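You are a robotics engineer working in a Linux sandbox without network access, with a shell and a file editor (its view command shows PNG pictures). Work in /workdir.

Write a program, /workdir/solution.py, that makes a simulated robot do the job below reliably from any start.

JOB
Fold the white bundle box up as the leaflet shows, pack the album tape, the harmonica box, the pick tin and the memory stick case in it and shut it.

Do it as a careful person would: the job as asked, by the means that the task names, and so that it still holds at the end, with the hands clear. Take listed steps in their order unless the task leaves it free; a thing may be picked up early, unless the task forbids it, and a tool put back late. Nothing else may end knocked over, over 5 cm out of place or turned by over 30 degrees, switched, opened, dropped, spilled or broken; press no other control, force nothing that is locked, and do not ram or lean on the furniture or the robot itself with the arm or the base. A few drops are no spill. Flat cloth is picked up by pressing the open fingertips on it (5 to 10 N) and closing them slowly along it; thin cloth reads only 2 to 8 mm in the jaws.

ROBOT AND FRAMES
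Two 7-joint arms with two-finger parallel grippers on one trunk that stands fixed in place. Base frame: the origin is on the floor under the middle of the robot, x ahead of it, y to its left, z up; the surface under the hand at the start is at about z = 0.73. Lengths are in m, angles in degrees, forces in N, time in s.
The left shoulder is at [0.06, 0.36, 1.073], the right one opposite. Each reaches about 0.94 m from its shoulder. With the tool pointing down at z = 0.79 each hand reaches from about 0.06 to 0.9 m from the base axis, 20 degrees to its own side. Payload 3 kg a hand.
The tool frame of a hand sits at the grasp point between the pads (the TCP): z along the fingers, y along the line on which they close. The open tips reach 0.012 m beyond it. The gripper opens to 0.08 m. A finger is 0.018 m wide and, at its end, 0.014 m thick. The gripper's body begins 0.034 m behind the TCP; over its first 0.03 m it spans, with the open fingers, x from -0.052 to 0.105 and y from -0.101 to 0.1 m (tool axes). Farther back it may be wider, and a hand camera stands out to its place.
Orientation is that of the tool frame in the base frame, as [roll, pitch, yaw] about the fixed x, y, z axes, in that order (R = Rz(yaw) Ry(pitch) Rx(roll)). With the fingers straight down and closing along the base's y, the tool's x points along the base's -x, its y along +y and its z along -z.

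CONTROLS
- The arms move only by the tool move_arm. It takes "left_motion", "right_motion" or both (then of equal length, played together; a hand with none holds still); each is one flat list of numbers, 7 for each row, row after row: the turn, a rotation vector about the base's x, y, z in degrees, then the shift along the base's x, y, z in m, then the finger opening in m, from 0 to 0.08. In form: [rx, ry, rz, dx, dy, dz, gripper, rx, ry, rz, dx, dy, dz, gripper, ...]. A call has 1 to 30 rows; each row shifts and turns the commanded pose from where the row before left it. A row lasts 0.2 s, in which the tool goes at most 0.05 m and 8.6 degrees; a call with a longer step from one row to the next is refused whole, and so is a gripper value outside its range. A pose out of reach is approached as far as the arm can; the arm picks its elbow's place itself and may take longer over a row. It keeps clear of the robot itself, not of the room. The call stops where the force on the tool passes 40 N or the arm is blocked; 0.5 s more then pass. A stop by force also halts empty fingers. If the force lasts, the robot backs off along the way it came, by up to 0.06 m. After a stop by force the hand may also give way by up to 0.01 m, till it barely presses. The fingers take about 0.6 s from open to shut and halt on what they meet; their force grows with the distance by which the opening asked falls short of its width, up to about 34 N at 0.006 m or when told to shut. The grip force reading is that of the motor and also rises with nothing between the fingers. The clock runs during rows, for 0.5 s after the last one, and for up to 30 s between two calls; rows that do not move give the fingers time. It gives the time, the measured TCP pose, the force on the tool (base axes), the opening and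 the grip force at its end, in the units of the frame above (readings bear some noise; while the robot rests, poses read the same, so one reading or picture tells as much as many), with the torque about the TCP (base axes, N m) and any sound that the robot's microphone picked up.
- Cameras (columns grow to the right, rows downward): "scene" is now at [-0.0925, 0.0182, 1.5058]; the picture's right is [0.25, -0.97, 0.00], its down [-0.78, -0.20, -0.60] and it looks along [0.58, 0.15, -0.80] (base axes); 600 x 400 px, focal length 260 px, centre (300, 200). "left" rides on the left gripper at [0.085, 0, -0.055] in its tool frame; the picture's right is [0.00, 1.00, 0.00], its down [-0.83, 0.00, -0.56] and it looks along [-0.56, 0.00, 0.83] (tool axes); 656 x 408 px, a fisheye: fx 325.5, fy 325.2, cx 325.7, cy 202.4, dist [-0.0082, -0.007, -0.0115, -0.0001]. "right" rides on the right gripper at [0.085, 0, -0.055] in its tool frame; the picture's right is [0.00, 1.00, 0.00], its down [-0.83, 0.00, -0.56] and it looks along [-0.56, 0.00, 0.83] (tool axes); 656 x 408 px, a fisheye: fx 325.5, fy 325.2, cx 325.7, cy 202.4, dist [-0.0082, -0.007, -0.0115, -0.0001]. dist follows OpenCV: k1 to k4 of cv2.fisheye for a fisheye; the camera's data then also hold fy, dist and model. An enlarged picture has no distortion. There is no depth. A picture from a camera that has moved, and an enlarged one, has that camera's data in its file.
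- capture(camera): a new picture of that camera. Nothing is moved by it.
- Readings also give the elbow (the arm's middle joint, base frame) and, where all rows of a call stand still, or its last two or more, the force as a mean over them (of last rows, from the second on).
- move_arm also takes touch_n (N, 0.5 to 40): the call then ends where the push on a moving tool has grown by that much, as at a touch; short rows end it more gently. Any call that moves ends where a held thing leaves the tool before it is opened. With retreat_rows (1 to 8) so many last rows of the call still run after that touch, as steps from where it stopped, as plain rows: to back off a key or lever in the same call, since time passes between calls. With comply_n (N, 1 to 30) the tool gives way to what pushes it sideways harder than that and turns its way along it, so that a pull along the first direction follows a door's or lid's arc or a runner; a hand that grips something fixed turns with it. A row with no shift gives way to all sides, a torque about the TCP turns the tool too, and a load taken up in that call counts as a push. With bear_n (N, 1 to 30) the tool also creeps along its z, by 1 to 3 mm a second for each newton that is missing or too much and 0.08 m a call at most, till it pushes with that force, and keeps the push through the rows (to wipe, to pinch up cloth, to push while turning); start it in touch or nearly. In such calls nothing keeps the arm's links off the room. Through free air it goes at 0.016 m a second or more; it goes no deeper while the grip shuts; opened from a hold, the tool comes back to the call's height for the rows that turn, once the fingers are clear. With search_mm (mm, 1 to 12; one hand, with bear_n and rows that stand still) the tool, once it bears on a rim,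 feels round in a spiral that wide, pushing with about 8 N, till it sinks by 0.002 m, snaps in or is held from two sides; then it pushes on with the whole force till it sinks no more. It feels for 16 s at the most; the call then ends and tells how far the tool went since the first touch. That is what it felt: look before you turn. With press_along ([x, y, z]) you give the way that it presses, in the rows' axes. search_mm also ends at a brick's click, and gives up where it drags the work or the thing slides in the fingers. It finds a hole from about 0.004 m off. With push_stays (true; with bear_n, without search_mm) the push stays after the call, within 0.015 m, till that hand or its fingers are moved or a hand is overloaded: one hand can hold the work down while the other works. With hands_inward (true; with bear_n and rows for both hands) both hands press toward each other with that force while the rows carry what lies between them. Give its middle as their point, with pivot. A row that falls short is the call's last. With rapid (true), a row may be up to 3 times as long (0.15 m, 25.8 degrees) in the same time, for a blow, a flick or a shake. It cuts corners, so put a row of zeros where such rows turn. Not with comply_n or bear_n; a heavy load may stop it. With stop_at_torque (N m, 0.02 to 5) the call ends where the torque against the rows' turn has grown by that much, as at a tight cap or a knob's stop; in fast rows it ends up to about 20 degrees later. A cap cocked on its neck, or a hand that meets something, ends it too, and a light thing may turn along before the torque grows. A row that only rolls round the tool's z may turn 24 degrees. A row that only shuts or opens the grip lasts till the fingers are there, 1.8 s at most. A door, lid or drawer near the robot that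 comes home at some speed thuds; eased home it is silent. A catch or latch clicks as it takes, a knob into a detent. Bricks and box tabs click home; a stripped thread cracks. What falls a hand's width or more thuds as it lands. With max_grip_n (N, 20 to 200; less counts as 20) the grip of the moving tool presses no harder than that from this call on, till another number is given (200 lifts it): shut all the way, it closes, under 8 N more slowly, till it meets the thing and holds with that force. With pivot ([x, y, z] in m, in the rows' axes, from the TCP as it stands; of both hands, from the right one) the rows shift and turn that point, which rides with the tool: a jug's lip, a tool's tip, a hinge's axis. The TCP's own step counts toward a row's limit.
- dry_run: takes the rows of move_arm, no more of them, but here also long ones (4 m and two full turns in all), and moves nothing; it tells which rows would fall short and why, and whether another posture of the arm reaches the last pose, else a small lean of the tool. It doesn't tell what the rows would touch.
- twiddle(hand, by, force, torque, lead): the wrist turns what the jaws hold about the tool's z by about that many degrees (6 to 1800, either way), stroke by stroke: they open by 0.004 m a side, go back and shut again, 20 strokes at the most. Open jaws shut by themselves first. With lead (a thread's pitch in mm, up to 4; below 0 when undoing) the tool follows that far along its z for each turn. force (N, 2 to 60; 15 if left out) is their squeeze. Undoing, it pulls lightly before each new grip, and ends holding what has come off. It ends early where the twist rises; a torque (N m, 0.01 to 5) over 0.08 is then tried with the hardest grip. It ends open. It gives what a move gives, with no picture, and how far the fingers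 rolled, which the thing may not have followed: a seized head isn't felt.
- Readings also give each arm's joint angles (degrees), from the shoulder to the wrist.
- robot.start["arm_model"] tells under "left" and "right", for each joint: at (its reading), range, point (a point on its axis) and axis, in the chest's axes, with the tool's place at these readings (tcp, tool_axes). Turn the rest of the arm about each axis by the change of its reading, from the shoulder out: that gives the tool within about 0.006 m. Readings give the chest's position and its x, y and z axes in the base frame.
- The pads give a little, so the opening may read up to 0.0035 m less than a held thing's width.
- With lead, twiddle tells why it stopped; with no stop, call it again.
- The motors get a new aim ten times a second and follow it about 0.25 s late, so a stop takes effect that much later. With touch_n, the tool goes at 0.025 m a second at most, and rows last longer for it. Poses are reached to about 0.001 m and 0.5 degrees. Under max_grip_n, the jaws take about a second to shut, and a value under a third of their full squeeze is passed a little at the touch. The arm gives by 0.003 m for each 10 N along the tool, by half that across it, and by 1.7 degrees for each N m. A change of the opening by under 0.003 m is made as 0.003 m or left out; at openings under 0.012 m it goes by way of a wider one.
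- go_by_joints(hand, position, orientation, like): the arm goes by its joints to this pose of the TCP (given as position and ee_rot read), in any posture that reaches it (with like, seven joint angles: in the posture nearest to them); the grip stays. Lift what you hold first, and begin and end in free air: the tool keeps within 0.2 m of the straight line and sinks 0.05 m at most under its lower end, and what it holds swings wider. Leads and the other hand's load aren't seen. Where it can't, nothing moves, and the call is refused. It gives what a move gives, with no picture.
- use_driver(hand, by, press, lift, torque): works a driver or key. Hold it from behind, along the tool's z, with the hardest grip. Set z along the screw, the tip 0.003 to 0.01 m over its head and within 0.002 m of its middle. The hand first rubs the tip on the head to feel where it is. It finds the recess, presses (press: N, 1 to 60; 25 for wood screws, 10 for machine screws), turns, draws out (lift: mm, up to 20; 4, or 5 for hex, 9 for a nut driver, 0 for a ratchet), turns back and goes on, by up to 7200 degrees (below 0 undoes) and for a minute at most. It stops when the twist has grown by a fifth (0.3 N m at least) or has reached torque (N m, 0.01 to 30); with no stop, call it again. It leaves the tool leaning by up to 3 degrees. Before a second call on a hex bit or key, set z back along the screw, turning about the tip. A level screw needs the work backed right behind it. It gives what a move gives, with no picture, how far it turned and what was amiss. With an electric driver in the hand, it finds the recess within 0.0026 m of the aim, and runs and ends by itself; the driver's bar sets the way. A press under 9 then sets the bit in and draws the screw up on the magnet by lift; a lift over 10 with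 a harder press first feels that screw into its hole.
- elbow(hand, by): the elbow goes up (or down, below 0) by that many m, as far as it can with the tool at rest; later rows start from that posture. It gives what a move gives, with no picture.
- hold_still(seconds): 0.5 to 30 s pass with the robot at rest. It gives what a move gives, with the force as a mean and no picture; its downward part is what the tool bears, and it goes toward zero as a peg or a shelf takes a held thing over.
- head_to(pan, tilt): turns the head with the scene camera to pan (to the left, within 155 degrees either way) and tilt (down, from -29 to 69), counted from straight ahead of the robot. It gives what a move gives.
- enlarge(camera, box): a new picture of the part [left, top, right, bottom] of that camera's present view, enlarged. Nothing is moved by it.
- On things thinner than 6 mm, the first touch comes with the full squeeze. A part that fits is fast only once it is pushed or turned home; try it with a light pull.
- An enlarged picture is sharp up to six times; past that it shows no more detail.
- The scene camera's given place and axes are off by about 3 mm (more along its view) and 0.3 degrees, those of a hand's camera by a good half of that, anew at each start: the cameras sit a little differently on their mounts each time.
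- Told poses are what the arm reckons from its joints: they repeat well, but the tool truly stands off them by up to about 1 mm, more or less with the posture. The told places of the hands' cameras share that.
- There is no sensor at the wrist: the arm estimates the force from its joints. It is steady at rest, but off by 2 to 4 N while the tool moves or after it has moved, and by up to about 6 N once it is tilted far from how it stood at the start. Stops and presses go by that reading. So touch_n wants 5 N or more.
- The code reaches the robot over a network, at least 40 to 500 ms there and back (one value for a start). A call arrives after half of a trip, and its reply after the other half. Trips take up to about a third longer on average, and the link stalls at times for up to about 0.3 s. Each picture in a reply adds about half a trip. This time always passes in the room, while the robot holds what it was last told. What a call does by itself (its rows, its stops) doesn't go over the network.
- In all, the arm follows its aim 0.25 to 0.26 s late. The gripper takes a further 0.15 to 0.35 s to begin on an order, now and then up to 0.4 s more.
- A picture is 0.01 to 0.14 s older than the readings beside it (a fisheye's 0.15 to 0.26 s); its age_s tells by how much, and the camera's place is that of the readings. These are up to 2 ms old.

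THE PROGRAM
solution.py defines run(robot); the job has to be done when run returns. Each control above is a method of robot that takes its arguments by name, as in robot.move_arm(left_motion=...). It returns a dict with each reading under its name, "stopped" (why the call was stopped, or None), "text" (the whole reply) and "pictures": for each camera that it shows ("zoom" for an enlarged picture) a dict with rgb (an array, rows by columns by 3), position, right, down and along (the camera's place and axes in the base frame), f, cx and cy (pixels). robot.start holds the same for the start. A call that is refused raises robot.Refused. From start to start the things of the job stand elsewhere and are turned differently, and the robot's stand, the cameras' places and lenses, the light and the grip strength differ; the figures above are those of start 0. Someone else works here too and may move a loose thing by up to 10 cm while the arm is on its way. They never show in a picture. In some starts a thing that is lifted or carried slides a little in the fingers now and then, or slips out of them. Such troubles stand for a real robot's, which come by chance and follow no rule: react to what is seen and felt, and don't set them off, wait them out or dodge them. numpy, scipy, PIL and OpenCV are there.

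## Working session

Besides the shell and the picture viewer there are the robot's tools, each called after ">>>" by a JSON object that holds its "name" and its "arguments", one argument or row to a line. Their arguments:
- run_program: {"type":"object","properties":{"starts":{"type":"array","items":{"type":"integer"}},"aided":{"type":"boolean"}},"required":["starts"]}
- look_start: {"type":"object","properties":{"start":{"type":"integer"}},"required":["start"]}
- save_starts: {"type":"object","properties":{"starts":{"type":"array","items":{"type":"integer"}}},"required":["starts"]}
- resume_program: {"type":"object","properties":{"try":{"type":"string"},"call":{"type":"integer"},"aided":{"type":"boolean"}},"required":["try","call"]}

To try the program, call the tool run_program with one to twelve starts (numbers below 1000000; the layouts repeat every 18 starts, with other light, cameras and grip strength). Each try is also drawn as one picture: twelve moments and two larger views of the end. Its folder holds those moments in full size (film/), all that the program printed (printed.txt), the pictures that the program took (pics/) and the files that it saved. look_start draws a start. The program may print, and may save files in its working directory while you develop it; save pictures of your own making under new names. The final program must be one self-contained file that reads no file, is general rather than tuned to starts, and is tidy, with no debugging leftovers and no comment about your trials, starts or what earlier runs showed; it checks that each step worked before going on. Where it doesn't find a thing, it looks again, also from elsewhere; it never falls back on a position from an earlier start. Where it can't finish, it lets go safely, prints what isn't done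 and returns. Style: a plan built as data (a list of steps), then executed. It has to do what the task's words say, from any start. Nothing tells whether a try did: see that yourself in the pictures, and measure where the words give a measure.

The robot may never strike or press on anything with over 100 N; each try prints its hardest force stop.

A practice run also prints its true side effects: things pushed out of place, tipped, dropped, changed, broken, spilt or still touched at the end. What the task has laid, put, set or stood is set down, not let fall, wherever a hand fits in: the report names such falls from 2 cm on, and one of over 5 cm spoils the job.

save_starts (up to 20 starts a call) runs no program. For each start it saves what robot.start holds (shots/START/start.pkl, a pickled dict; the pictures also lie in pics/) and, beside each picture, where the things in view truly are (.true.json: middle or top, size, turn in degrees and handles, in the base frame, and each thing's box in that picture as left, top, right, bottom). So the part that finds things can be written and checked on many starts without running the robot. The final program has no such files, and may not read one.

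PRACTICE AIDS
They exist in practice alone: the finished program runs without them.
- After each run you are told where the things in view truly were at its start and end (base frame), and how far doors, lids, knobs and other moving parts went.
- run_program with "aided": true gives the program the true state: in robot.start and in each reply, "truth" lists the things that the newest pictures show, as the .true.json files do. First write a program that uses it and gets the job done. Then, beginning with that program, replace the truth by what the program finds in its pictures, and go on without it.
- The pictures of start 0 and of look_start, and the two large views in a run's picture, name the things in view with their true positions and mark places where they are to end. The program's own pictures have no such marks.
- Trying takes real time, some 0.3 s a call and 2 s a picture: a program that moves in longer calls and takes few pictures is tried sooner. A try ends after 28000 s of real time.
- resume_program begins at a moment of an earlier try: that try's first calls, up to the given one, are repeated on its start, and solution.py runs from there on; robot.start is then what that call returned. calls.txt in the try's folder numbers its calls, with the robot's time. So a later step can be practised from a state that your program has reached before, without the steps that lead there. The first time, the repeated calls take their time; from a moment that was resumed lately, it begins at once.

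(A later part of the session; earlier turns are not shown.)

```bash
cd /workdir/dev; ls -la . src; wc -l src/*.py; cat src/a_head.py src/b_box.py
```

```text
.:
total 180
drwxr-xr-x 3 agent agent  4096 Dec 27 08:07 .
drwxr-xr-x 7 agent agent  4096 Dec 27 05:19 ..
-rwxr-xr-x 1 agent agent   872 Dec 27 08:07 build.py
-rw-r--r-- 1 agent agent  1154 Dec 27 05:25 chk.py
-rw-r--r-- 1 agent agent   831 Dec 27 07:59 ed.py
-rw-r--r-- 1 agent agent   672 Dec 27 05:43 gaps.py
-rw-r--r-- 1 agent agent   937 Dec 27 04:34 geo0.py
-rw-r--r-- 1 agent agent  3074 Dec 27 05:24 kin.py
-rw-r--r-- 1 agent agent 67992 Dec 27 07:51 layouts.pkl
-rw-r--r-- 1 agent agent   707 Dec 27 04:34 lib.py
-rwxr-xr-x 1 agent agent   182 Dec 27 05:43 mk.sh
-rw-r--r-- 1 agent agent   922 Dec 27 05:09 rect18.py
-rw-r--r-- 1 agent agent   973 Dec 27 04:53 sheet.py
-rw-r--r-- 1 agent agent  5447 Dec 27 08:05 sim.py
drwxr-xr-x 2 agent agent  4096 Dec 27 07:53 src
-rw-r--r-- 1 agent agent   993 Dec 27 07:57 static.py
-rw-r--r-- 1 agent agent  1333 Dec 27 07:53 vt.py
-rw-r--r-- 1 agent agent  4957 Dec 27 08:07 wrap.py
-rw-r--r-- 1 agent agent 30816 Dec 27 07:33 xbase.py

src:
total 68
drwxr-xr-x 2 agent agent  4096 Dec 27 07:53 .
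drwxr-xr-x 3 agent agent  4096 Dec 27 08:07 ..
-rw-r--r-- 1 agent agent   942 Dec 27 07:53 a_head.py
-rw-r--r-- 1 agent agent  3970 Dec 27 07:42 b_box.py
-rw-r--r-- 1 agent agent  9896 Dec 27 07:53 c_vision.py
-rw-r--r-- 1 agent agent  1241 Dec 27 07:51 d_table.py
-rw-r--r-- 1 agent agent  8373 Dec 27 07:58 f_arms.py
-rw-r--r-- 1 agent agent 17138 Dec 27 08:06 g_job.py
-rw-r--r-- 1 agent agent  1541 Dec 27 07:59 h_plan.py
   41 src/a_head.py
   89 src/b_box.py
  210 src/c_vision.py
   26 src/d_table.py
  178 src/f_arms.py
  338 src/g_job.py
   36 src/h_plan.py
  918 total
"""Folds the bundle box from its flat blank, packs four things in it and shuts it.

Lengths are in mm and angles in degrees; heights count from the table top. The box's frame has
its origin in the middle of the floor panel, u across the box (away from the robot) and v toward
the lid (to the robot's left). "Far" is the side at +u, "near" the side at -u.
"""
import re
import time
from collections import namedtuple

import cv2
import numpy as np
from scipy import ndimage
from scipy.spatial.transform import Rotation

TABLE_Z = 730.0


class Trouble(Exception):
    """A step did not go as it should."""


def sin(angle):
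    return np.sin(np.radians(angle))


def cos(angle):
    return np.cos(np.radians(angle))


def turn(axis, angle):
    return Rotation.from_euler(axis, angle, degrees=True)


def unit(vectors):
    return vectors / (np.linalg.norm(vectors, axis=-1, keepdims=True) + 1e-9)


def dot(a, b):
    return (a * b).sum(-1)


# ---------------------------------------------------------------- the box

CARD = 3.0
FAR, NEAR = 1, -1
SIDE_NAME = {FAR: "far", NEAR: "near"}


class Panel:
    """A convex piece of the flat blank. Its outline starts with its hinge to the parent."""

    def __init__(self, parent, outline, creases=()):
        self.parent = parent
        corners = np.c_[np.array(outline, float), np.full(len(outline), CARD / 2)]
        edges = np.roll(corners, -1, 0) - corners
        outward = unit(np.cross(edges, [0, 0, 1]))
        outward *= np.sign(dot(outward, corners - corners.mean(0)))[:, None]
        self.hinge, self.axis = corners[0], np.cross([0, 0, 1], outward[0])
        self.normals = np.vstack([outward, [0, 0, 1], [0, 0, -1]])
        self.offsets = np.r_[dot(outward, corners), CARD, 0]
        marks = []
        for i, edge in enumerate(edges):
            count = int(np.linalg.norm(edge) // 8)
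            marks += [(corners[i] + edge * (k + 0.5) / count, unit(edge), outward[i],
                       i > 0 and i not in creases) for k in range(count)]
        self.marks, self.along, self.outward, self.cut = map(np.array, zip(*marks))


def band(v0, half0, v1, half1):
    return [(-half0, v0), (half0, v0), (half1, v1), (-half1, v1)]


def make_panels():
    panels = {
        "floor": Panel(None, band(-86.5, 106.5, 86.5, 106.5), (1, 2, 3)),
        "front": Panel("floor", band(-86.5, 106.5, -137.4, 106.5), (2,)),
        "top": Panel("front", band(-137.4, 104, -144.5, 104), (2,)),
        "inner": Panel("top", band(-144.5, 103.5, -193.2, 100.5)),
        "back": Panel("floor", band(86.5, 106.5, 137.5, 106.5), (2,)),
        "lid": Panel("back", band(137.5, 102, 300.5, 102), (1, 2, 3)),
        "flap": Panel("lid", band(300.5, 97, 343.5, 85)),
    }
    side = np.array([(106.5, -83.3), (106.5, 83.3), (157.5, 83.3), (157.5, -83.3)])
    ear = np.array([(109.5, 83.3), (155.5, 83.3), (155.5, 123), (145.5, 142.5), (109.5, 142.5)])
    wing = np.array([(102, 144), (102, 293), (144.5, 283), (144.5, 200), (137, 170), (120, 147)])
    for sign, name in SIDE_NAME.items():
        panels[f"{name} side"] = Panel("floor", side * (sign, 1), (1, 3))
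        panels[f"{name} back ear"] = Panel(f"{name} side", ear * (sign, 1))
        panels[f"{name} front ear"] = Panel(f"{name} side", ear * (sign, -1))
        panels[f"{name} wing"] = Panel("lid", wing * (sign, 1))
    return panels


PANELS = make_panels()


def placed_panels(state):
    """Turn and shift of each panel, for a state that holds x, y, yaw and the creases' angles."""
    placed = {None: (turn("z", state["yaw"]).as_matrix(), np.array([state["x"], state["y"], 0]))}
    for name, panel in PANELS.items():
        rot, shift = placed[panel.parent]
        fold = cv2.Rodrigues(-panel.axis * np.radians(state.get(name, 0.0)))[0]
        placed[name] = (rot @ fold, shift + rot @ (panel.hinge - fold @ panel.hinge))
    return placed


def edge_marks(placed):
    """Points along all panels' edges, with the directions along, outward and up from the card."""
    parts = []
    for name, panel in PANELS.items():
        rot, shift = placed[name]
        parts.append((panel.marks @ rot.T + shift, panel.along @ rot.T, panel.outward @ rot.T,
                      np.tile(rot[:, 2], (len(panel.marks), 1)), panel.cut))
    return [np.concatenate(part) for part in zip(*parts)]


def first_hits(placed, eye, points):
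    """Where the rays from the eye first meet the box; 1 is at the points, inf is nowhere."""
    first = np.full(len(points), np.inf)
    for name, panel in PANELS.items():
        rot, shift = placed[name]
        normals = panel.normals @ rot.T
        rate = (points - eye) @ normals.T + 1e-9
        reach = (panel.offsets - normals @ (eye - shift)) / rate
        enter = np.where(rate < 0, reach, 0).max(1)
        leave = np.where(rate > 0, reach, np.inf).min(1)
        first = np.where(enter < leave, np.minimum(first, enter), first)
    return first
```

```bash
cd /workdir/dev; cat src/c_vision.py src/d_table.py
```

```text
# ---------------------------------------------------------------- seeing

CAMERAS = ("scene", "left", "right")
MOUNT = ("right", "down", "along", "pitch", "pan", "roll")


def mount_spreads(cameras):
    """How far each camera may sit off its told place, in shift and turn."""
    return {(camera, key): spread * (1 if camera == "scene" else 0.6)
            for camera in cameras for key, spread in zip(MOUNT, (3, 3, 5, 0.3, 0.3, 0.3))}


class Picture:
    """A white-balanced picture with its camera. A state may correct the camera's mount."""

    def __init__(self, camera, data):
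        self.camera, self.data = camera, data
        rgb = np.asarray(data["rgb"], np.float32)
        low, high = rgb.min(2), rgb.max(2)
        usable = (high < 250) & (low > 0.55 * high)
        white = rgb[usable & (low >= np.percentile(low[usable], 85))].mean(0)
        self.rgb = rgb * (200 / white)

    def mount(self, state):
        error = np.array([state.get((self.camera, key), 0.0) for key in MOUNT])
        axes = np.array([self.data[key] for key in MOUNT[:3]])
        eye = 1000 * np.array(self.data["position"]) - (0, 0, TABLE_Z) + error[:3] @ axes
        return eye, cv2.Rodrigues(np.radians(error[3:]))[0] @ axes

    def pixels(self, points, state):
        eye, axes = self.mount(state)
        local, data = (points - eye) @ axes.T, self.data
        if data.get("model") == "fisheye":
            radius = np.hypot(local[..., 0], local[..., 1]) + 1e-9
            angle = np.minimum(np.arctan2(radius, local[..., 2]), 1.3)
            scale = angle * np.polyval([*data["dist"][::-1], 1], angle ** 2) / radius
        else:
            scale = 1 / np.maximum(local[..., 2], 1e-3)
        focal = np.array([data["f"], data.get("fy", data["f"])])
        return local[..., :2] * scale[..., None] * focal + (data["cx"] - 0.5, data["cy"] - 0.5)

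    def colours(self, pixels):
        """Colours at the pixels; black outside the picture."""
        flat = pixels.astype(np.float32).reshape(len(pixels), -1, 2)
        return cv2.remap(self.rgb, flat, None, cv2.INTER_LINEAR).reshape(*pixels.shape[:-1], 3)


def greenness(rgb):
    return (rgb[..., 1] - np.maximum(rgb[..., 0], rgb[..., 2] - 4)) / (rgb.sum(-1) + 20)


def brownness(rgb):
    return (rgb[..., 0] - rgb[..., 2]) / (rgb.sum(-1) + 20)


def is_table(rgb):
    return greenness(rgb) > 0.04


def is_card(rgb):
    return (rgb.min(-1) > 100) & (np.ptp(rgb, axis=-1) < 0.2 * rgb.max(-1))


def visible_marks(picture, state):
    """The marks that lie on the box's outline and those on cut edges that face the camera.

    Gives for each its number, its offset across the card and the way out of the box or edge.
    """
    placed = placed_panels(state)
    points, along, outward, up, cut = edge_marks(placed)
    eye = picture.mount(state)[0]
    view = unit(points - eye)
    across = unit(np.cross(along, view))
    outline = []
    for face in (1, -1):
        out = across * np.sign(dot(across, outward + face * up))[:, None]
        rim = points + face * up * CARD / 2
        index = np.flatnonzero(dot(view, outward) * dot(view, face * up) < 0)
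        for gap in (1.5, 6):
            index = index[np.isinf(first_hits(placed, eye, rim[index] + gap * out[index]))]
        outline.append((index, np.full(len(index), face * CARD / 2), out[index]))
    index = np.flatnonzero(cut & (dot(view, outward) < -0.5))
    index = index[first_hits(placed, eye, points[index] + outward[index]) > 1]
    return [np.concatenate(part) for part in zip(*outline)], (index, np.zeros(len(index)), across[index])


def mark_places(marks, index, offset):
    return marks[0][index] + offset[:, None] * marks[3][index]


def find_outline(profiles, _, allowed):
    """The step from card to table on each profile, and whether there is a clear one."""
    green = ndimage.uniform_filter1d(np.clip(greenness(profiles), 0, 0.09), 4, axis=1)
    inner, outer = np.roll(green, 2, 1), np.roll(green, -3, 1)
    lit = np.roll(profiles.min(2), 3, 1) > 45
    step = (outer - inner) * allowed * lit * (inner < 0.04) * (outer > 0.04)
    rows, best = np.arange(len(profiles))[:, None], step.argmax(1)
    window = np.clip(best[:, None] + np.arange(-4, 4), 0, profiles.shape[1] - 1)
    red = profiles[rows, window, 0]
    contrast = red[:, 1] - red[:, -1]
    share = np.clip((red - red[:, -1:]) / np.maximum(contrast, 1)[:, None], 0, 1)
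    share[:, 0] = 1
    place = np.where(contrast > 30, window[:, 0] - 0.5 + share.sum(1), best)
    return place, step.max(1) > 0.03


def find_cut_edge(profiles, widths, allowed):
    """The middle of the brown strip on each profile, and whether there is a clear one."""
    brown = ndimage.gaussian_filter1d(np.clip(brownness(profiles), 0, 0.25), 0.8, axis=1)
    rows, steps = np.arange(len(profiles))[:, None], np.arange(profiles.shape[1])

    def beside(share, more):
        distance = np.rint(widths * share + more).astype(int)[:, None]
        return [brown[rows, np.clip(steps + way * distance, 0, steps[-1])] for way in (1, -1)]

    ridge = ((brown + sum(beside(0.3, 0))) / 3 - np.maximum(*beside(0.5, 2.5))) * allowed
    best = ridge.argmax(1)
    weight = np.maximum(ridge - 0.5 * ridge.max(1, keepdims=True), 0) * (abs(steps - best[:, None]) < 7)
    return (weight @ steps) / (weight.sum(1) + 1e-9), (ridge.max(1) > 0.035) & (widths > 2)


Edges = namedtuple("Edges", "picture index offset normal pixel scale")


def measure_edges(picture, state, reach):
    """Looks for the box's edges within reach (mm) of where the state puts them."""
    marks, found = edge_marks(placed_panels(state)), []
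    steps = np.arange(-48, 49)
    for (index, offset, out), finder in zip(visible_marks(picture, state), (find_outline, find_cut_edge)):
        if not len(index):
            continue
        points = mark_places(marks, index, offset)
        pixel = picture.pixels(points, state)
        along, across, thick = (picture.pixels(points + way, state) - pixel
                                for way in (marks[1][index], out, CARD * marks[3][index]))
        normal = unit(along[:, ::-1] * (1, -1))
        normal *= np.sign(dot(normal, across))[:, None]
        scale = dot(normal, across)
        line = pixel[:, None] + steps[:, None] * normal[:, None]
        colours = np.array([picture.colours(line + k * along[:, None]) for k in np.arange(-3, 3.1, 0.75)])
        inside = ndimage.minimum_filter1d(colours.sum(3).min(0), 9, axis=1) > 12
        allowed = inside & (abs(steps) <= np.clip(reach * scale, 3, 40)[:, None])
        place, clear = finder(colours.mean(0), abs(dot(normal, thick)), allowed)
        pixel = pixel + (place + steps[0])[:, None] * normal
        found.append(Edges(picture, *(a[clear] for a in (index, offset, normal, pixel, scale))))
    return found


def fit_box(pictures, guess, spreads, reach=12):
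    """Fits the state's entries named in spreads to the pictures.

    Gives the new state and how uncertain each fitted entry still is.
    """
    keys, prior = list(spreads), np.array(list(spreads.values()), float)
    start = np.array([guess.get(key, 0.0) for key in keys])
    values = start.copy()

    def misses(values, found):
        state = {**guess, **dict(zip(keys, values))}
        marks = edge_marks(placed_panels(state))
        return np.concatenate([[]] + [
            dot(e.picture.pixels(mark_places(marks, e.index, e.offset), state) - e.pixel, e.normal)
            / (0.5 + 0.3 * e.scale) for e in found])

    for near in np.geomspace(reach, 2, 5):
        state = {**guess, **dict(zip(keys, values))}
        found = [edges for picture in pictures for edges in measure_edges(picture, state, near)]
        miss = misses(values, found)
        slopes = np.array([(misses(values + 0.01 * step, found) - miss) / 0.01 for step in np.eye(len(keys))]).T
        change = np.zeros(len(keys))
        for width in np.geomspace(2 * near, near / 2, 8):
            weights = 0.25 / (1 + ((miss + slopes @ change) / width) ** 2) ** 2
            information = slopes.T * weights @ slopes + np.diag(prior ** -2)
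            change = -np.linalg.solve(information, slopes.T @ (weights * miss) + (values - start) / prior ** 2)
        values = values + change
    return {**guess, **dict(zip(keys, values))}, dict(zip(keys, np.diag(np.linalg.inv(information)) ** 0.5))


GRID = 4.0
GRID_X, GRID_Y = np.arange(100, 1000, GRID), np.arange(-600, 1000, GRID)


def top_view(picture, state):
    """The picture laid on the table's plane, with x down the rows and y along them."""
    x, y = np.meshgrid(GRID_X, GRID_Y, indexing="ij")
    return picture.colours(picture.pixels(np.dstack([x, y, 0 * x]), state))


def search_box(picture, guess, span, yaws):
    """Searches round the guess for the place where card lies inside the outline and table outside."""
    view, (index, offset, out) = top_view(picture, guess), visible_marks(picture, guess)[0]
    eye, middle = picture.mount(guess)[0], np.array([guess["x"], guess["y"]])
    points = mark_places(edge_marks(placed_panels(guess)), index, offset)[::2]
    shifts = np.stack(np.meshgrid(*[np.arange(-span, span + 1, 8)] * 2), -1).reshape(-1, 1, 2)
    best = (-1, guess)
    for yaw in yaws:
        score = 0
        for gap, mask in ((-7, is_card(view)), (7, is_table(view))):
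            ray = points + gap * out[::2] - eye
            shadow = (eye - ray * eye[2] / ray[:, 2:])[:, :2] - middle
            places = shadow @ turn("z", yaw).as_matrix()[:2, :2].T + middle + shifts
            cells = np.clip(np.rint((places - (GRID_X[0], GRID_Y[0])) / GRID), 0, np.array(mask.shape) - 1)
            score = score + mask[tuple(cells.astype(int).transpose(2, 0, 1))] / 2
        score = (score ** 2).mean(1)
        if score.max() > best[0]:
            x, y = middle + shifts[score.argmax(), 0]
            best = (score.max(), {**guess, "x": x, "y": y, "yaw": guess["yaw"] + yaw})
    return best



Table = namedtuple("Table", "edge left leaflet board")


def survey_table(picture, state):
    """Finds the free part of the table round the flat blank.

    Gives the x of the near edge, the y of the left end, the x of the leaflet's foot and the y
    at which the board of goods ends.
    """
    x, y = np.meshgrid(GRID_X, GRID_Y, indexing="ij")
    eye = picture.mount(state)[0]
    blank = np.isfinite(first_hits(placed_panels(state), eye, np.c_[x.ravel(), y.ravel(), 0 * x.ravel()]))
    blank = ndimage.binary_dilation(blank.reshape(x.shape), iterations=2)
    green = ndimage.binary_opening(is_table(top_view(picture, state)), iterations=2)
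    labels = ndimage.label(green | blank)[0]
    top = green & (labels == labels[blank][0])
    xs, ys = GRID_X[top.sum(1) > 25], GRID_Y[top.sum(0) > 15]
    if not len(xs) or not len(ys):
        raise Trouble("the table is not seen")
    taken = ndimage.binary_opening(~green & ~blank & (x > xs[0]) & (y > ys[0]), iterations=3)
    ahead = taken & (x > state["x"] + 100) & (abs(y - state["y"] - 50) < 150)
    leaflet = x[ahead].min(initial=GRID_X[-1])
    beside = taken & (x < leaflet - 20) & (y < state["y"] - 80)
    return Table(xs[0], ys[-1], leaflet, y[beside].max(initial=ys[0]))
```

```bash
cd /workdir/dev; cat src/f_arms.py; cat src/h_plan.py; cat wrap.py; cat build.py
```

```text
# ---------------------------------------------------------------- the arms

HANDS = ("left", "right")
TIP = 12.5        # from the TCP to the fingertips
FINGER = 13.0     # thickness of a fingertip
RIM = 9.0         # half of its width

Pose = namedtuple("Pose", "point rot opening")
Place = namedtuple("Place", "x y yaw")


def hand_rot(camera, lean_u=0.0, lean_v=0.0):
    """Fingers down, the hand's camera toward that heading, the wrist leaning toward +u and +v."""
    return turn("y", lean_u) * turn("x", -lean_v) * turn("z", camera) * turn("x", 180)


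def at(point, rot, opening, x=0.0, y=0.0, depth=0.0):
    """The pose that brings a spot of the fingers (tool x and y, depth behind the tips) to the point."""
    return Pose(np.array(point, float) - rot.apply([x, y, TIP - depth]), rot, opening)


def low(point, rot, opening, x=0.0, y=0.0):
    """Like at(), but the point's height is that of the fingertips' lowest corner."""
    pose = at(point, rot, opening, x, y)
    up = rot.inv().apply([0, 0, 1])
    pose.point[2] = point[2] - TIP * up[2] + RIM * abs(up[0]) + (opening / 2 + FINGER) * abs(up[1])
    return pose


def to_table(pose, place):
    heading = turn("z", place.yaw)
    return Pose(heading.apply(pose.point) + (place.x, place.y, 0), heading * pose.rot, pose.opening)


def to_box(pose, place):
    back = turn("z", -place.yaw)
    return Pose(back.apply(pose.point - (place.x, place.y, 0)), back * pose.rot, pose.opening)


def difference(start, goal):
    """The turn (a rotation vector) and the shift from one pose to another."""
    return (goal.rot * start.rot.inv()).as_rotvec(degrees=True), goal.point - start.point


def between(start, goal, row, rows):
    """The pose after so many rows. The opening changes in steps that the gripper can follow."""
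    spin, shift = difference(start, goal)
    change = goal.opening - start.opening
    steps = np.clip(abs(change) // 4, 1, rows)
    return Pose(start.point + shift * row / rows, Rotation.from_rotvec(spin * row / rows, degrees=True) * start.rot,
                start.opening + change * np.ceil(row * steps / rows) / steps)


def posture(hand, pose, elbow):
    """Joint angles that about reach the pose, with the elbow swung to the left by that angle."""
    sign, upper_arm, forearm = -1 if hand == "left" else 1, 326, 393
    way = pose.point + pose.rot.apply([0, 0, -207]) - (60, -360 * sign, 1073 - TABLE_Z)
    way[:2] -= 88 * unit(way[:2])
    span = min(np.linalg.norm(way), 700)
    bearing, rise, lift, bend = np.degrees([
        np.arctan2(way[1], way[0]), np.arcsin(unit(way)[2]),
        np.arccos((upper_arm ** 2 + span ** 2 - forearm ** 2) / (2 * upper_arm * span)),
        np.arccos((span ** 2 - upper_arm ** 2 - forearm ** 2) / (2 * upper_arm * forearm))])
    upper = Rotation.from_rotvec(-elbow * unit(way), degrees=True) * turn("ZY", [bearing, 75.4 - rise - lift])
    wrist = (upper * turn("y", bend + 26.7)).inv() * pose.rot
    joints = np.r_[upper.as_euler("ZYZ", degrees=True), bend + 26.7, wrist.as_euler("ZYZ", degrees=True)]
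    joints[::2] *= sign
    joints[6] = (joints[6] + 209) % 360 - 209
    return joints.tolist()


class Arms:
    """Moves the hands through poses in the box's frame, which lies at self.place."""

    def __init__(self, robot):
        self.robot, self.reading, self.place = robot, robot.start, Place(0, 0, 0)
        self.told = {hand: self.measured(hand) for hand in HANDS}
        self.aims = dict(self.told)
        self.clicks = 0

    def measured(self, hand):
        return Pose(1000 * np.array(self.reading[f"{hand}_position"]) - (0, 0, TABLE_Z),
                    turn("xyz", self.reading[f"{hand}_ee_rot"]), 1000 * self.reading[f"{hand}_opening"])

    def pose(self, hand):
        return to_box(self.measured(hand), self.place)

    def aim(self, hand):
        return to_box(self.aims[hand], self.place)

    def force(self, hand):
        return turn("z", -self.place.yaw).apply(self.reading[f"{hand}_force"])

    def note(self, reply):
        self.reading = reply
        self.clicks += " ".join(re.findall(r"heard:.*", reply["text"])).count("click")

    def wait(self, seconds):
        self.note(self.robot.hold_still(seconds=seconds))

    def move(self, left=None, right=None, **manner):
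        """Takes each hand to its pose, or through its list of poses, side by side."""
        paths = {hand: [path] if isinstance(path, Pose) else path
                 for hand, path in zip(HANDS, (left, right)) if path is not None}
        self.follow({hand: [to_table(pose, self.place) for pose in path] for hand, path in paths.items()}, **manner)

    def slide(self, hands, goal):
        """Moves the box's frame to the goal, and these hands with it."""
        places = [Place(*place) for place in np.linspace(self.place, goal, 7)[1:]]
        self.follow({hand: [to_table(self.aim(hand), place) for place in places] for hand in hands},
                    step=9, spin=3, hold=1)
        self.place = goal

    def follow(self, paths, step=35, spin=8, hold=0, carrying=False):
        """Goes at most step mm and spin degrees a row, and then rests for hold rows."""
        rows, last = [], self.told
        for leg in range(max(map(len, paths.values()))):
            goal = {**self.aims, **{hand: path[min(leg, len(path) - 1)] for hand, path in paths.items()}}
            count = 1
            for hand in HANDS:
                angle, way = map(np.linalg.norm, difference(last[hand], goal[hand]))
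                grip = abs(goal[hand].opening - last[hand].opening)
                count = max(count, int(np.ceil(max(way / step, angle / spin, grip / 22))))
            rows += [{hand: between(last[hand], goal[hand], row + 1, count) for hand in HANDS}
                     for row in range(count)]
            last = goal
        self.aims = last
        try:
            self.play(rows + [last] * hold, carrying)
        except Trouble:
            self.aims.update({hand: self.told[hand] for hand in paths})
            raise

    def play(self, rows, carrying):
        """Sends the rows. Card that springs from between the fingers halts a call, but is no trouble."""
        halts = 0
        while rows:
            count = int(np.ceil(len(rows) / np.ceil(len(rows) / 30)))
            motions = {}
            for hand in HANDS:
                path = [self.told[hand]] + [row[hand] for row in rows[:count]]
                numbers = np.array([np.r_[np.concatenate(difference(a, b)), np.clip(b.opening, 0, 80)]
                                    for a, b in zip(path, path[1:])])
                motions[f"{hand}_motion"] = (numbers / (1, 1, 1, 1000, 1000, 1000, 1000)).ravel().tolist()
            self.note(self.robot.move_arm(**motions))
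            stop = self.reading["stopped"]
            if not stop:
                self.told, rows = dict(rows[count - 1]), rows[count:]
                self.check_reach()
                continue
            row = min(count, int((re.search(r"row (\d+)", stop) or (0, count))[1])) - 1
            self.told = {hand: self.measured(hand)._replace(opening=rows[row][hand].opening) for hand in HANDS}
            halts += 1
            if "left the tool" not in stop or carrying or halts > 8:
                raise Trouble(stop.split(" (the readings")[0])
            rows = rows[row:]
            rows[:1] = [{hand: between(self.told[hand], rows[0][hand], k, 2) for hand in HANDS} for k in (1, 2)]

    def check_reach(self):
        for hand in HANDS:
            measured = self.measured(hand)
            if np.linalg.norm(measured.point - self.told[hand].point) > 20:
                self.told[hand] = measured._replace(opening=self.told[hand].opening)
                raise Trouble(f"the {hand} hand fell short of its pose")

    def swing(self, hand, pose, elbow):
        """Goes to a pose in free air by the joints, with the elbow swung to the left by that angle."""
        goal = to_table(pose, self.place)
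        try:
            self.note(self.robot.go_by_joints(
                hand=hand, position=((goal.point + (0, 0, TABLE_Z)) / 1000).tolist(),
                orientation=goal.rot.as_euler("xyz", degrees=True).tolist(), like=posture(hand, goal, elbow)))
            self.told[hand] = self.measured(hand)._replace(opening=self.told[hand].opening)
        except self.robot.Refused:
            pass
        self.follow({hand: [goal]})


# ---------------------------------------------------------------- the plan

Step = namedtuple("Step", "what action arguments", defaults=[()])

PLAN = [
    Step("find the blank", Job.find_blank),
    Step("lay the blank square", Job.drag_blank),
    Step("calibrate the cameras", Job.calibrate),
    Step("start the far side's crease", Job.start_crease, (SIDES, FAR)),
    Step("start the near side's crease", Job.start_crease, (SIDES, NEAR)),
    Step("raise the sides", Job.raise_sides),
    Step("hold the floor down", Job.hold_floor),
    Step("fold the near back ear", Job.fold_ear, (NEAR, BACK)),
    Step("fold the far back ear", Job.fold_ear, (FAR, BACK)),
    Step("hold the sides upright", Job.hold_sides),
    Step("fold the near front ear", Job.fold_ear, (NEAR, FRONT)),
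    Step("fold the far front ear", Job.fold_ear, (FAR, FRONT)),
    Step("raise the front wall", Job.raise_front),
    Step("fold the front wall over and lock its tabs", Job.lock_front),
    Step("bring the lid within reach", Job.go_to_wings),
    Step("reach the wings", Job.reach_edges, (WINGS,)),
    Step("start the far wing's crease", Job.start_crease, (WINGS, FAR)),
    Step("start the near wing's crease", Job.start_crease, (WINGS, NEAR)),
    Step("raise the wings", Job.raise_wings),
    Step("bring the box to the goods", Job.go_to_packing),
    Step("fold the lid's flap", Job.fold_flap),
    Step("raise the back wall", Job.raise_back),
]


def run(robot):
    job = Job(robot)
    for step in PLAN:
        step.action(job, *step.arguments)


# ======== development wrapper
import pickle, base64, traceback, io
np.set_printoptions(precision=1, suppress=True, linewidth=220)
TRUE = {'left side':'near side','right side':'far side','left front ear':'near front ear','right front ear':'far front ear','left back ear':'near back ear','right back ear':'far back ear','front wall':'front','wall top':'top','inner wall':'inner','back wall':'back','lid':'lid','left lid wing':'near wing','right lid wing':'far wing','lid flap':'flap'}
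def short(n): return ''.join(w[0] for w in n.split()) if ' ' in n else n
LOGF = io.StringIO()
def log(*a): print(*a, file=LOGF)
class Spy:
    def __init__(s, robot, calls):
        s.robot, s.start, s.Refused, s.calls, s.T, s.fresh, s.t = robot, robot.start, robot.Refused, calls, {}, set(), robot.start.get('t', 0); s.joints = []; s.job = None; s.note(robot.start)
    def note(s, r):
        for t in r.get('truth') or []:
            n = t['name'].replace('white bundle box ', ''); n = TRUE.get(n, n); s.T[n] = t; s.fresh.add(n)
        s.t = r.get('t', s.t)
    def __getattr__(s, name):
        def call(**k):
            try: r = getattr(s.robot, name)(**k)
            except s.Refused as e: log('   REFUSED', name, e); raise
            s.calls += 1; s.note(r)
            if 'left_position' in r and name not in ('capture', 'enlarge'):
                s.joints.append((s.calls, {x: r[x] for x in r if x.startswith(('left_', 'right_'))}))
                if s.job:
                    a = s.job.arms; old = a.reading; a.reading = r
                    extra = ' | '.join(l[:130] for l in r['text'].split('\n') if not l.startswith(('t:', 'left_', 'right_', 'chest', 'head pan', 'left joints allow', 'right joints allow', 'stops so far')))
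                    log(f'   {s.calls} {name[:4]} t{s.t}', *[f'{h[0]} p{a.pose(h).point} f{a.force(h)} g{a.pose(h).opening:.1f}' for h in HANDS], extra); a.reading = old
            return r
        return call
LOOKS = []
def compare(job, tag, names=()):
    spy = job.robot; b = spy.T.get('white bundle box'); out = ''
    if b:
        e = turn('z', -job.box['yaw']).apply([job.box['x'] - 1000 * b['centre'][0], job.box['y'] - 1000 * b['centre'][1], 0])
        out = f"err {e[0]:.1f} {e[1]:.1f} yaw {job.box['yaw']:.1f}/{b['yaw']:.0f}" + (f" tilt{b['tilt']}" if b['tilt'] else '') + ('' if 'white bundle box' in spy.fresh else '?')
    for n in TRUE.values():
        t = spy.T[n]['now'] if n in spy.T and n in spy.fresh else None
        if n in names: out += f" {short(n)}={job.box.get(n, 0):.0f}~{names[n]:.0f}/{'?' if t is None else round(t)}"
        elif t is not None and abs(t - job.box.get(n, 0)) > 4: out += f" ({short(n)} {job.box.get(n, 0):.0f}/{t:.0f})"
    log('  ', tag, spy.calls, out); return out
look0 = Job.look
def look(job, cameras, creases=(), *a, **k):
    spy = job.robot; spy.fresh = set(); guess = {**job.box, **job.arms.place._asdict(), **dict(creases)}; c0 = spy.calls
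    try: doubt = look0(job, cameras, creases, *a, **k)
    finally: LOOKS.append(dict(step=job.stepno, calls=(c0 + 1, spy.calls), cameras=list(cameras), creases=list(dict(creases)), guess=guess, state=dict(job.box), truth={n: spy.T[n] for n in spy.T}, fresh=set(spy.fresh)))
    job.lastlook = compare(job, 'LOOK', {n: doubt[n] for n in dict(creases)}); return doubt
Job.look = look
def run(robot):
    spy = Spy(robot, RESUME[0] if RESUME else 0); job = Job(spy); spy.job = job; states = {}
    if RESUME:
        st = pickle.loads(base64.b64decode(RESUME[1])); arms = st.pop('arms'); job.__dict__.update(st)
        job.arms.place = Place(*arms['place'])
        for k in ('told', 'aims'): setattr(job.arms, k, {h: Pose(p, Rotation.from_quat(q), g) for h, (p, q, g) in arms[k].items()})
    def snap(k):
        st = {n: v for n, v in job.__dict__.items() if n not in ('robot', 'arms')}; st['stations'] = {n: tuple(v) for n, v in job.stations.items()}
        st['arms'] = dict(place=tuple(job.arms.place), **{n: {h: (p.point, p.rot.as_quat(), p.opening) for h, p in getattr(job.arms, n).items()} for n in ('told', 'aims')})
        states[k] = (spy.calls, pickle.dumps(st))
    job.stations = {n: Place(*v) for n, v in job.stations.items()}
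    try:
        for k, step in enumerate(PLAN):
            if k < FIRST: continue
            snap(k)
            if k > LAST: break
            job.stepno, job.lastlook = k, ''; log(f'== {k} {step.what} (call {spy.calls})')
            ok = perform(job, step) if 'perform' in globals() else step.action(job, *step.arguments)
            print(k, round(spy.t), job.lastlook)
            if ok is False: break
    except Exception as e:
        print('FAILED in', k, step.what, repr(e)); log(traceback.format_exc())
        spy.fresh = set()
        for c in CAMERAS: spy.capture(camera=c)
        print(compare(job, 'END'))
    finally:
        open('log.txt', 'w').write(LOGF.getvalue()); pickle.dump(dict(states=states, looks=LOOKS, joints=spy.joints), open('dev.pkl', 'wb'))
#!/usr/bin/env python3
# build.py final | build.py [last] | build.py RUN_START first [last] [extra.py]
import sys,glob,pickle,base64
src=''.join(open(f).read() for f in sorted(glob.glob('/workdir/dev/src/*.py'))); a=sys.argv[1:]
extra=''.join(open(x).read() for x in a if x.endswith('.py')); a=[x for x in a if not x.endswith('.py')]
if a!=['final']:
    res,first,last=None,0,99
    if a and '_' in a[0]:
        r,s=a[0].split('_'); d=f'/workdir/runs/{r}_start{s}'; first=int(a[1]); last=int(a[2]) if len(a)>2 else 99
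        c,st=pickle.load(open(d+'/dev.pkl','rb'))['states'][first]; res=(c,base64.b64encode(st).decode()); print('try',d.split('/')[-1],'call',c)
    elif a: last=int(a[0])
    src+=open('/workdir/dev/wrap.py').read()+f'\nRESUME={res!r}\nFIRST,LAST={first},{last}\n'+extra
compile(src,'solution.py','exec'); open('/workdir/solution.py','w').write(src)
```

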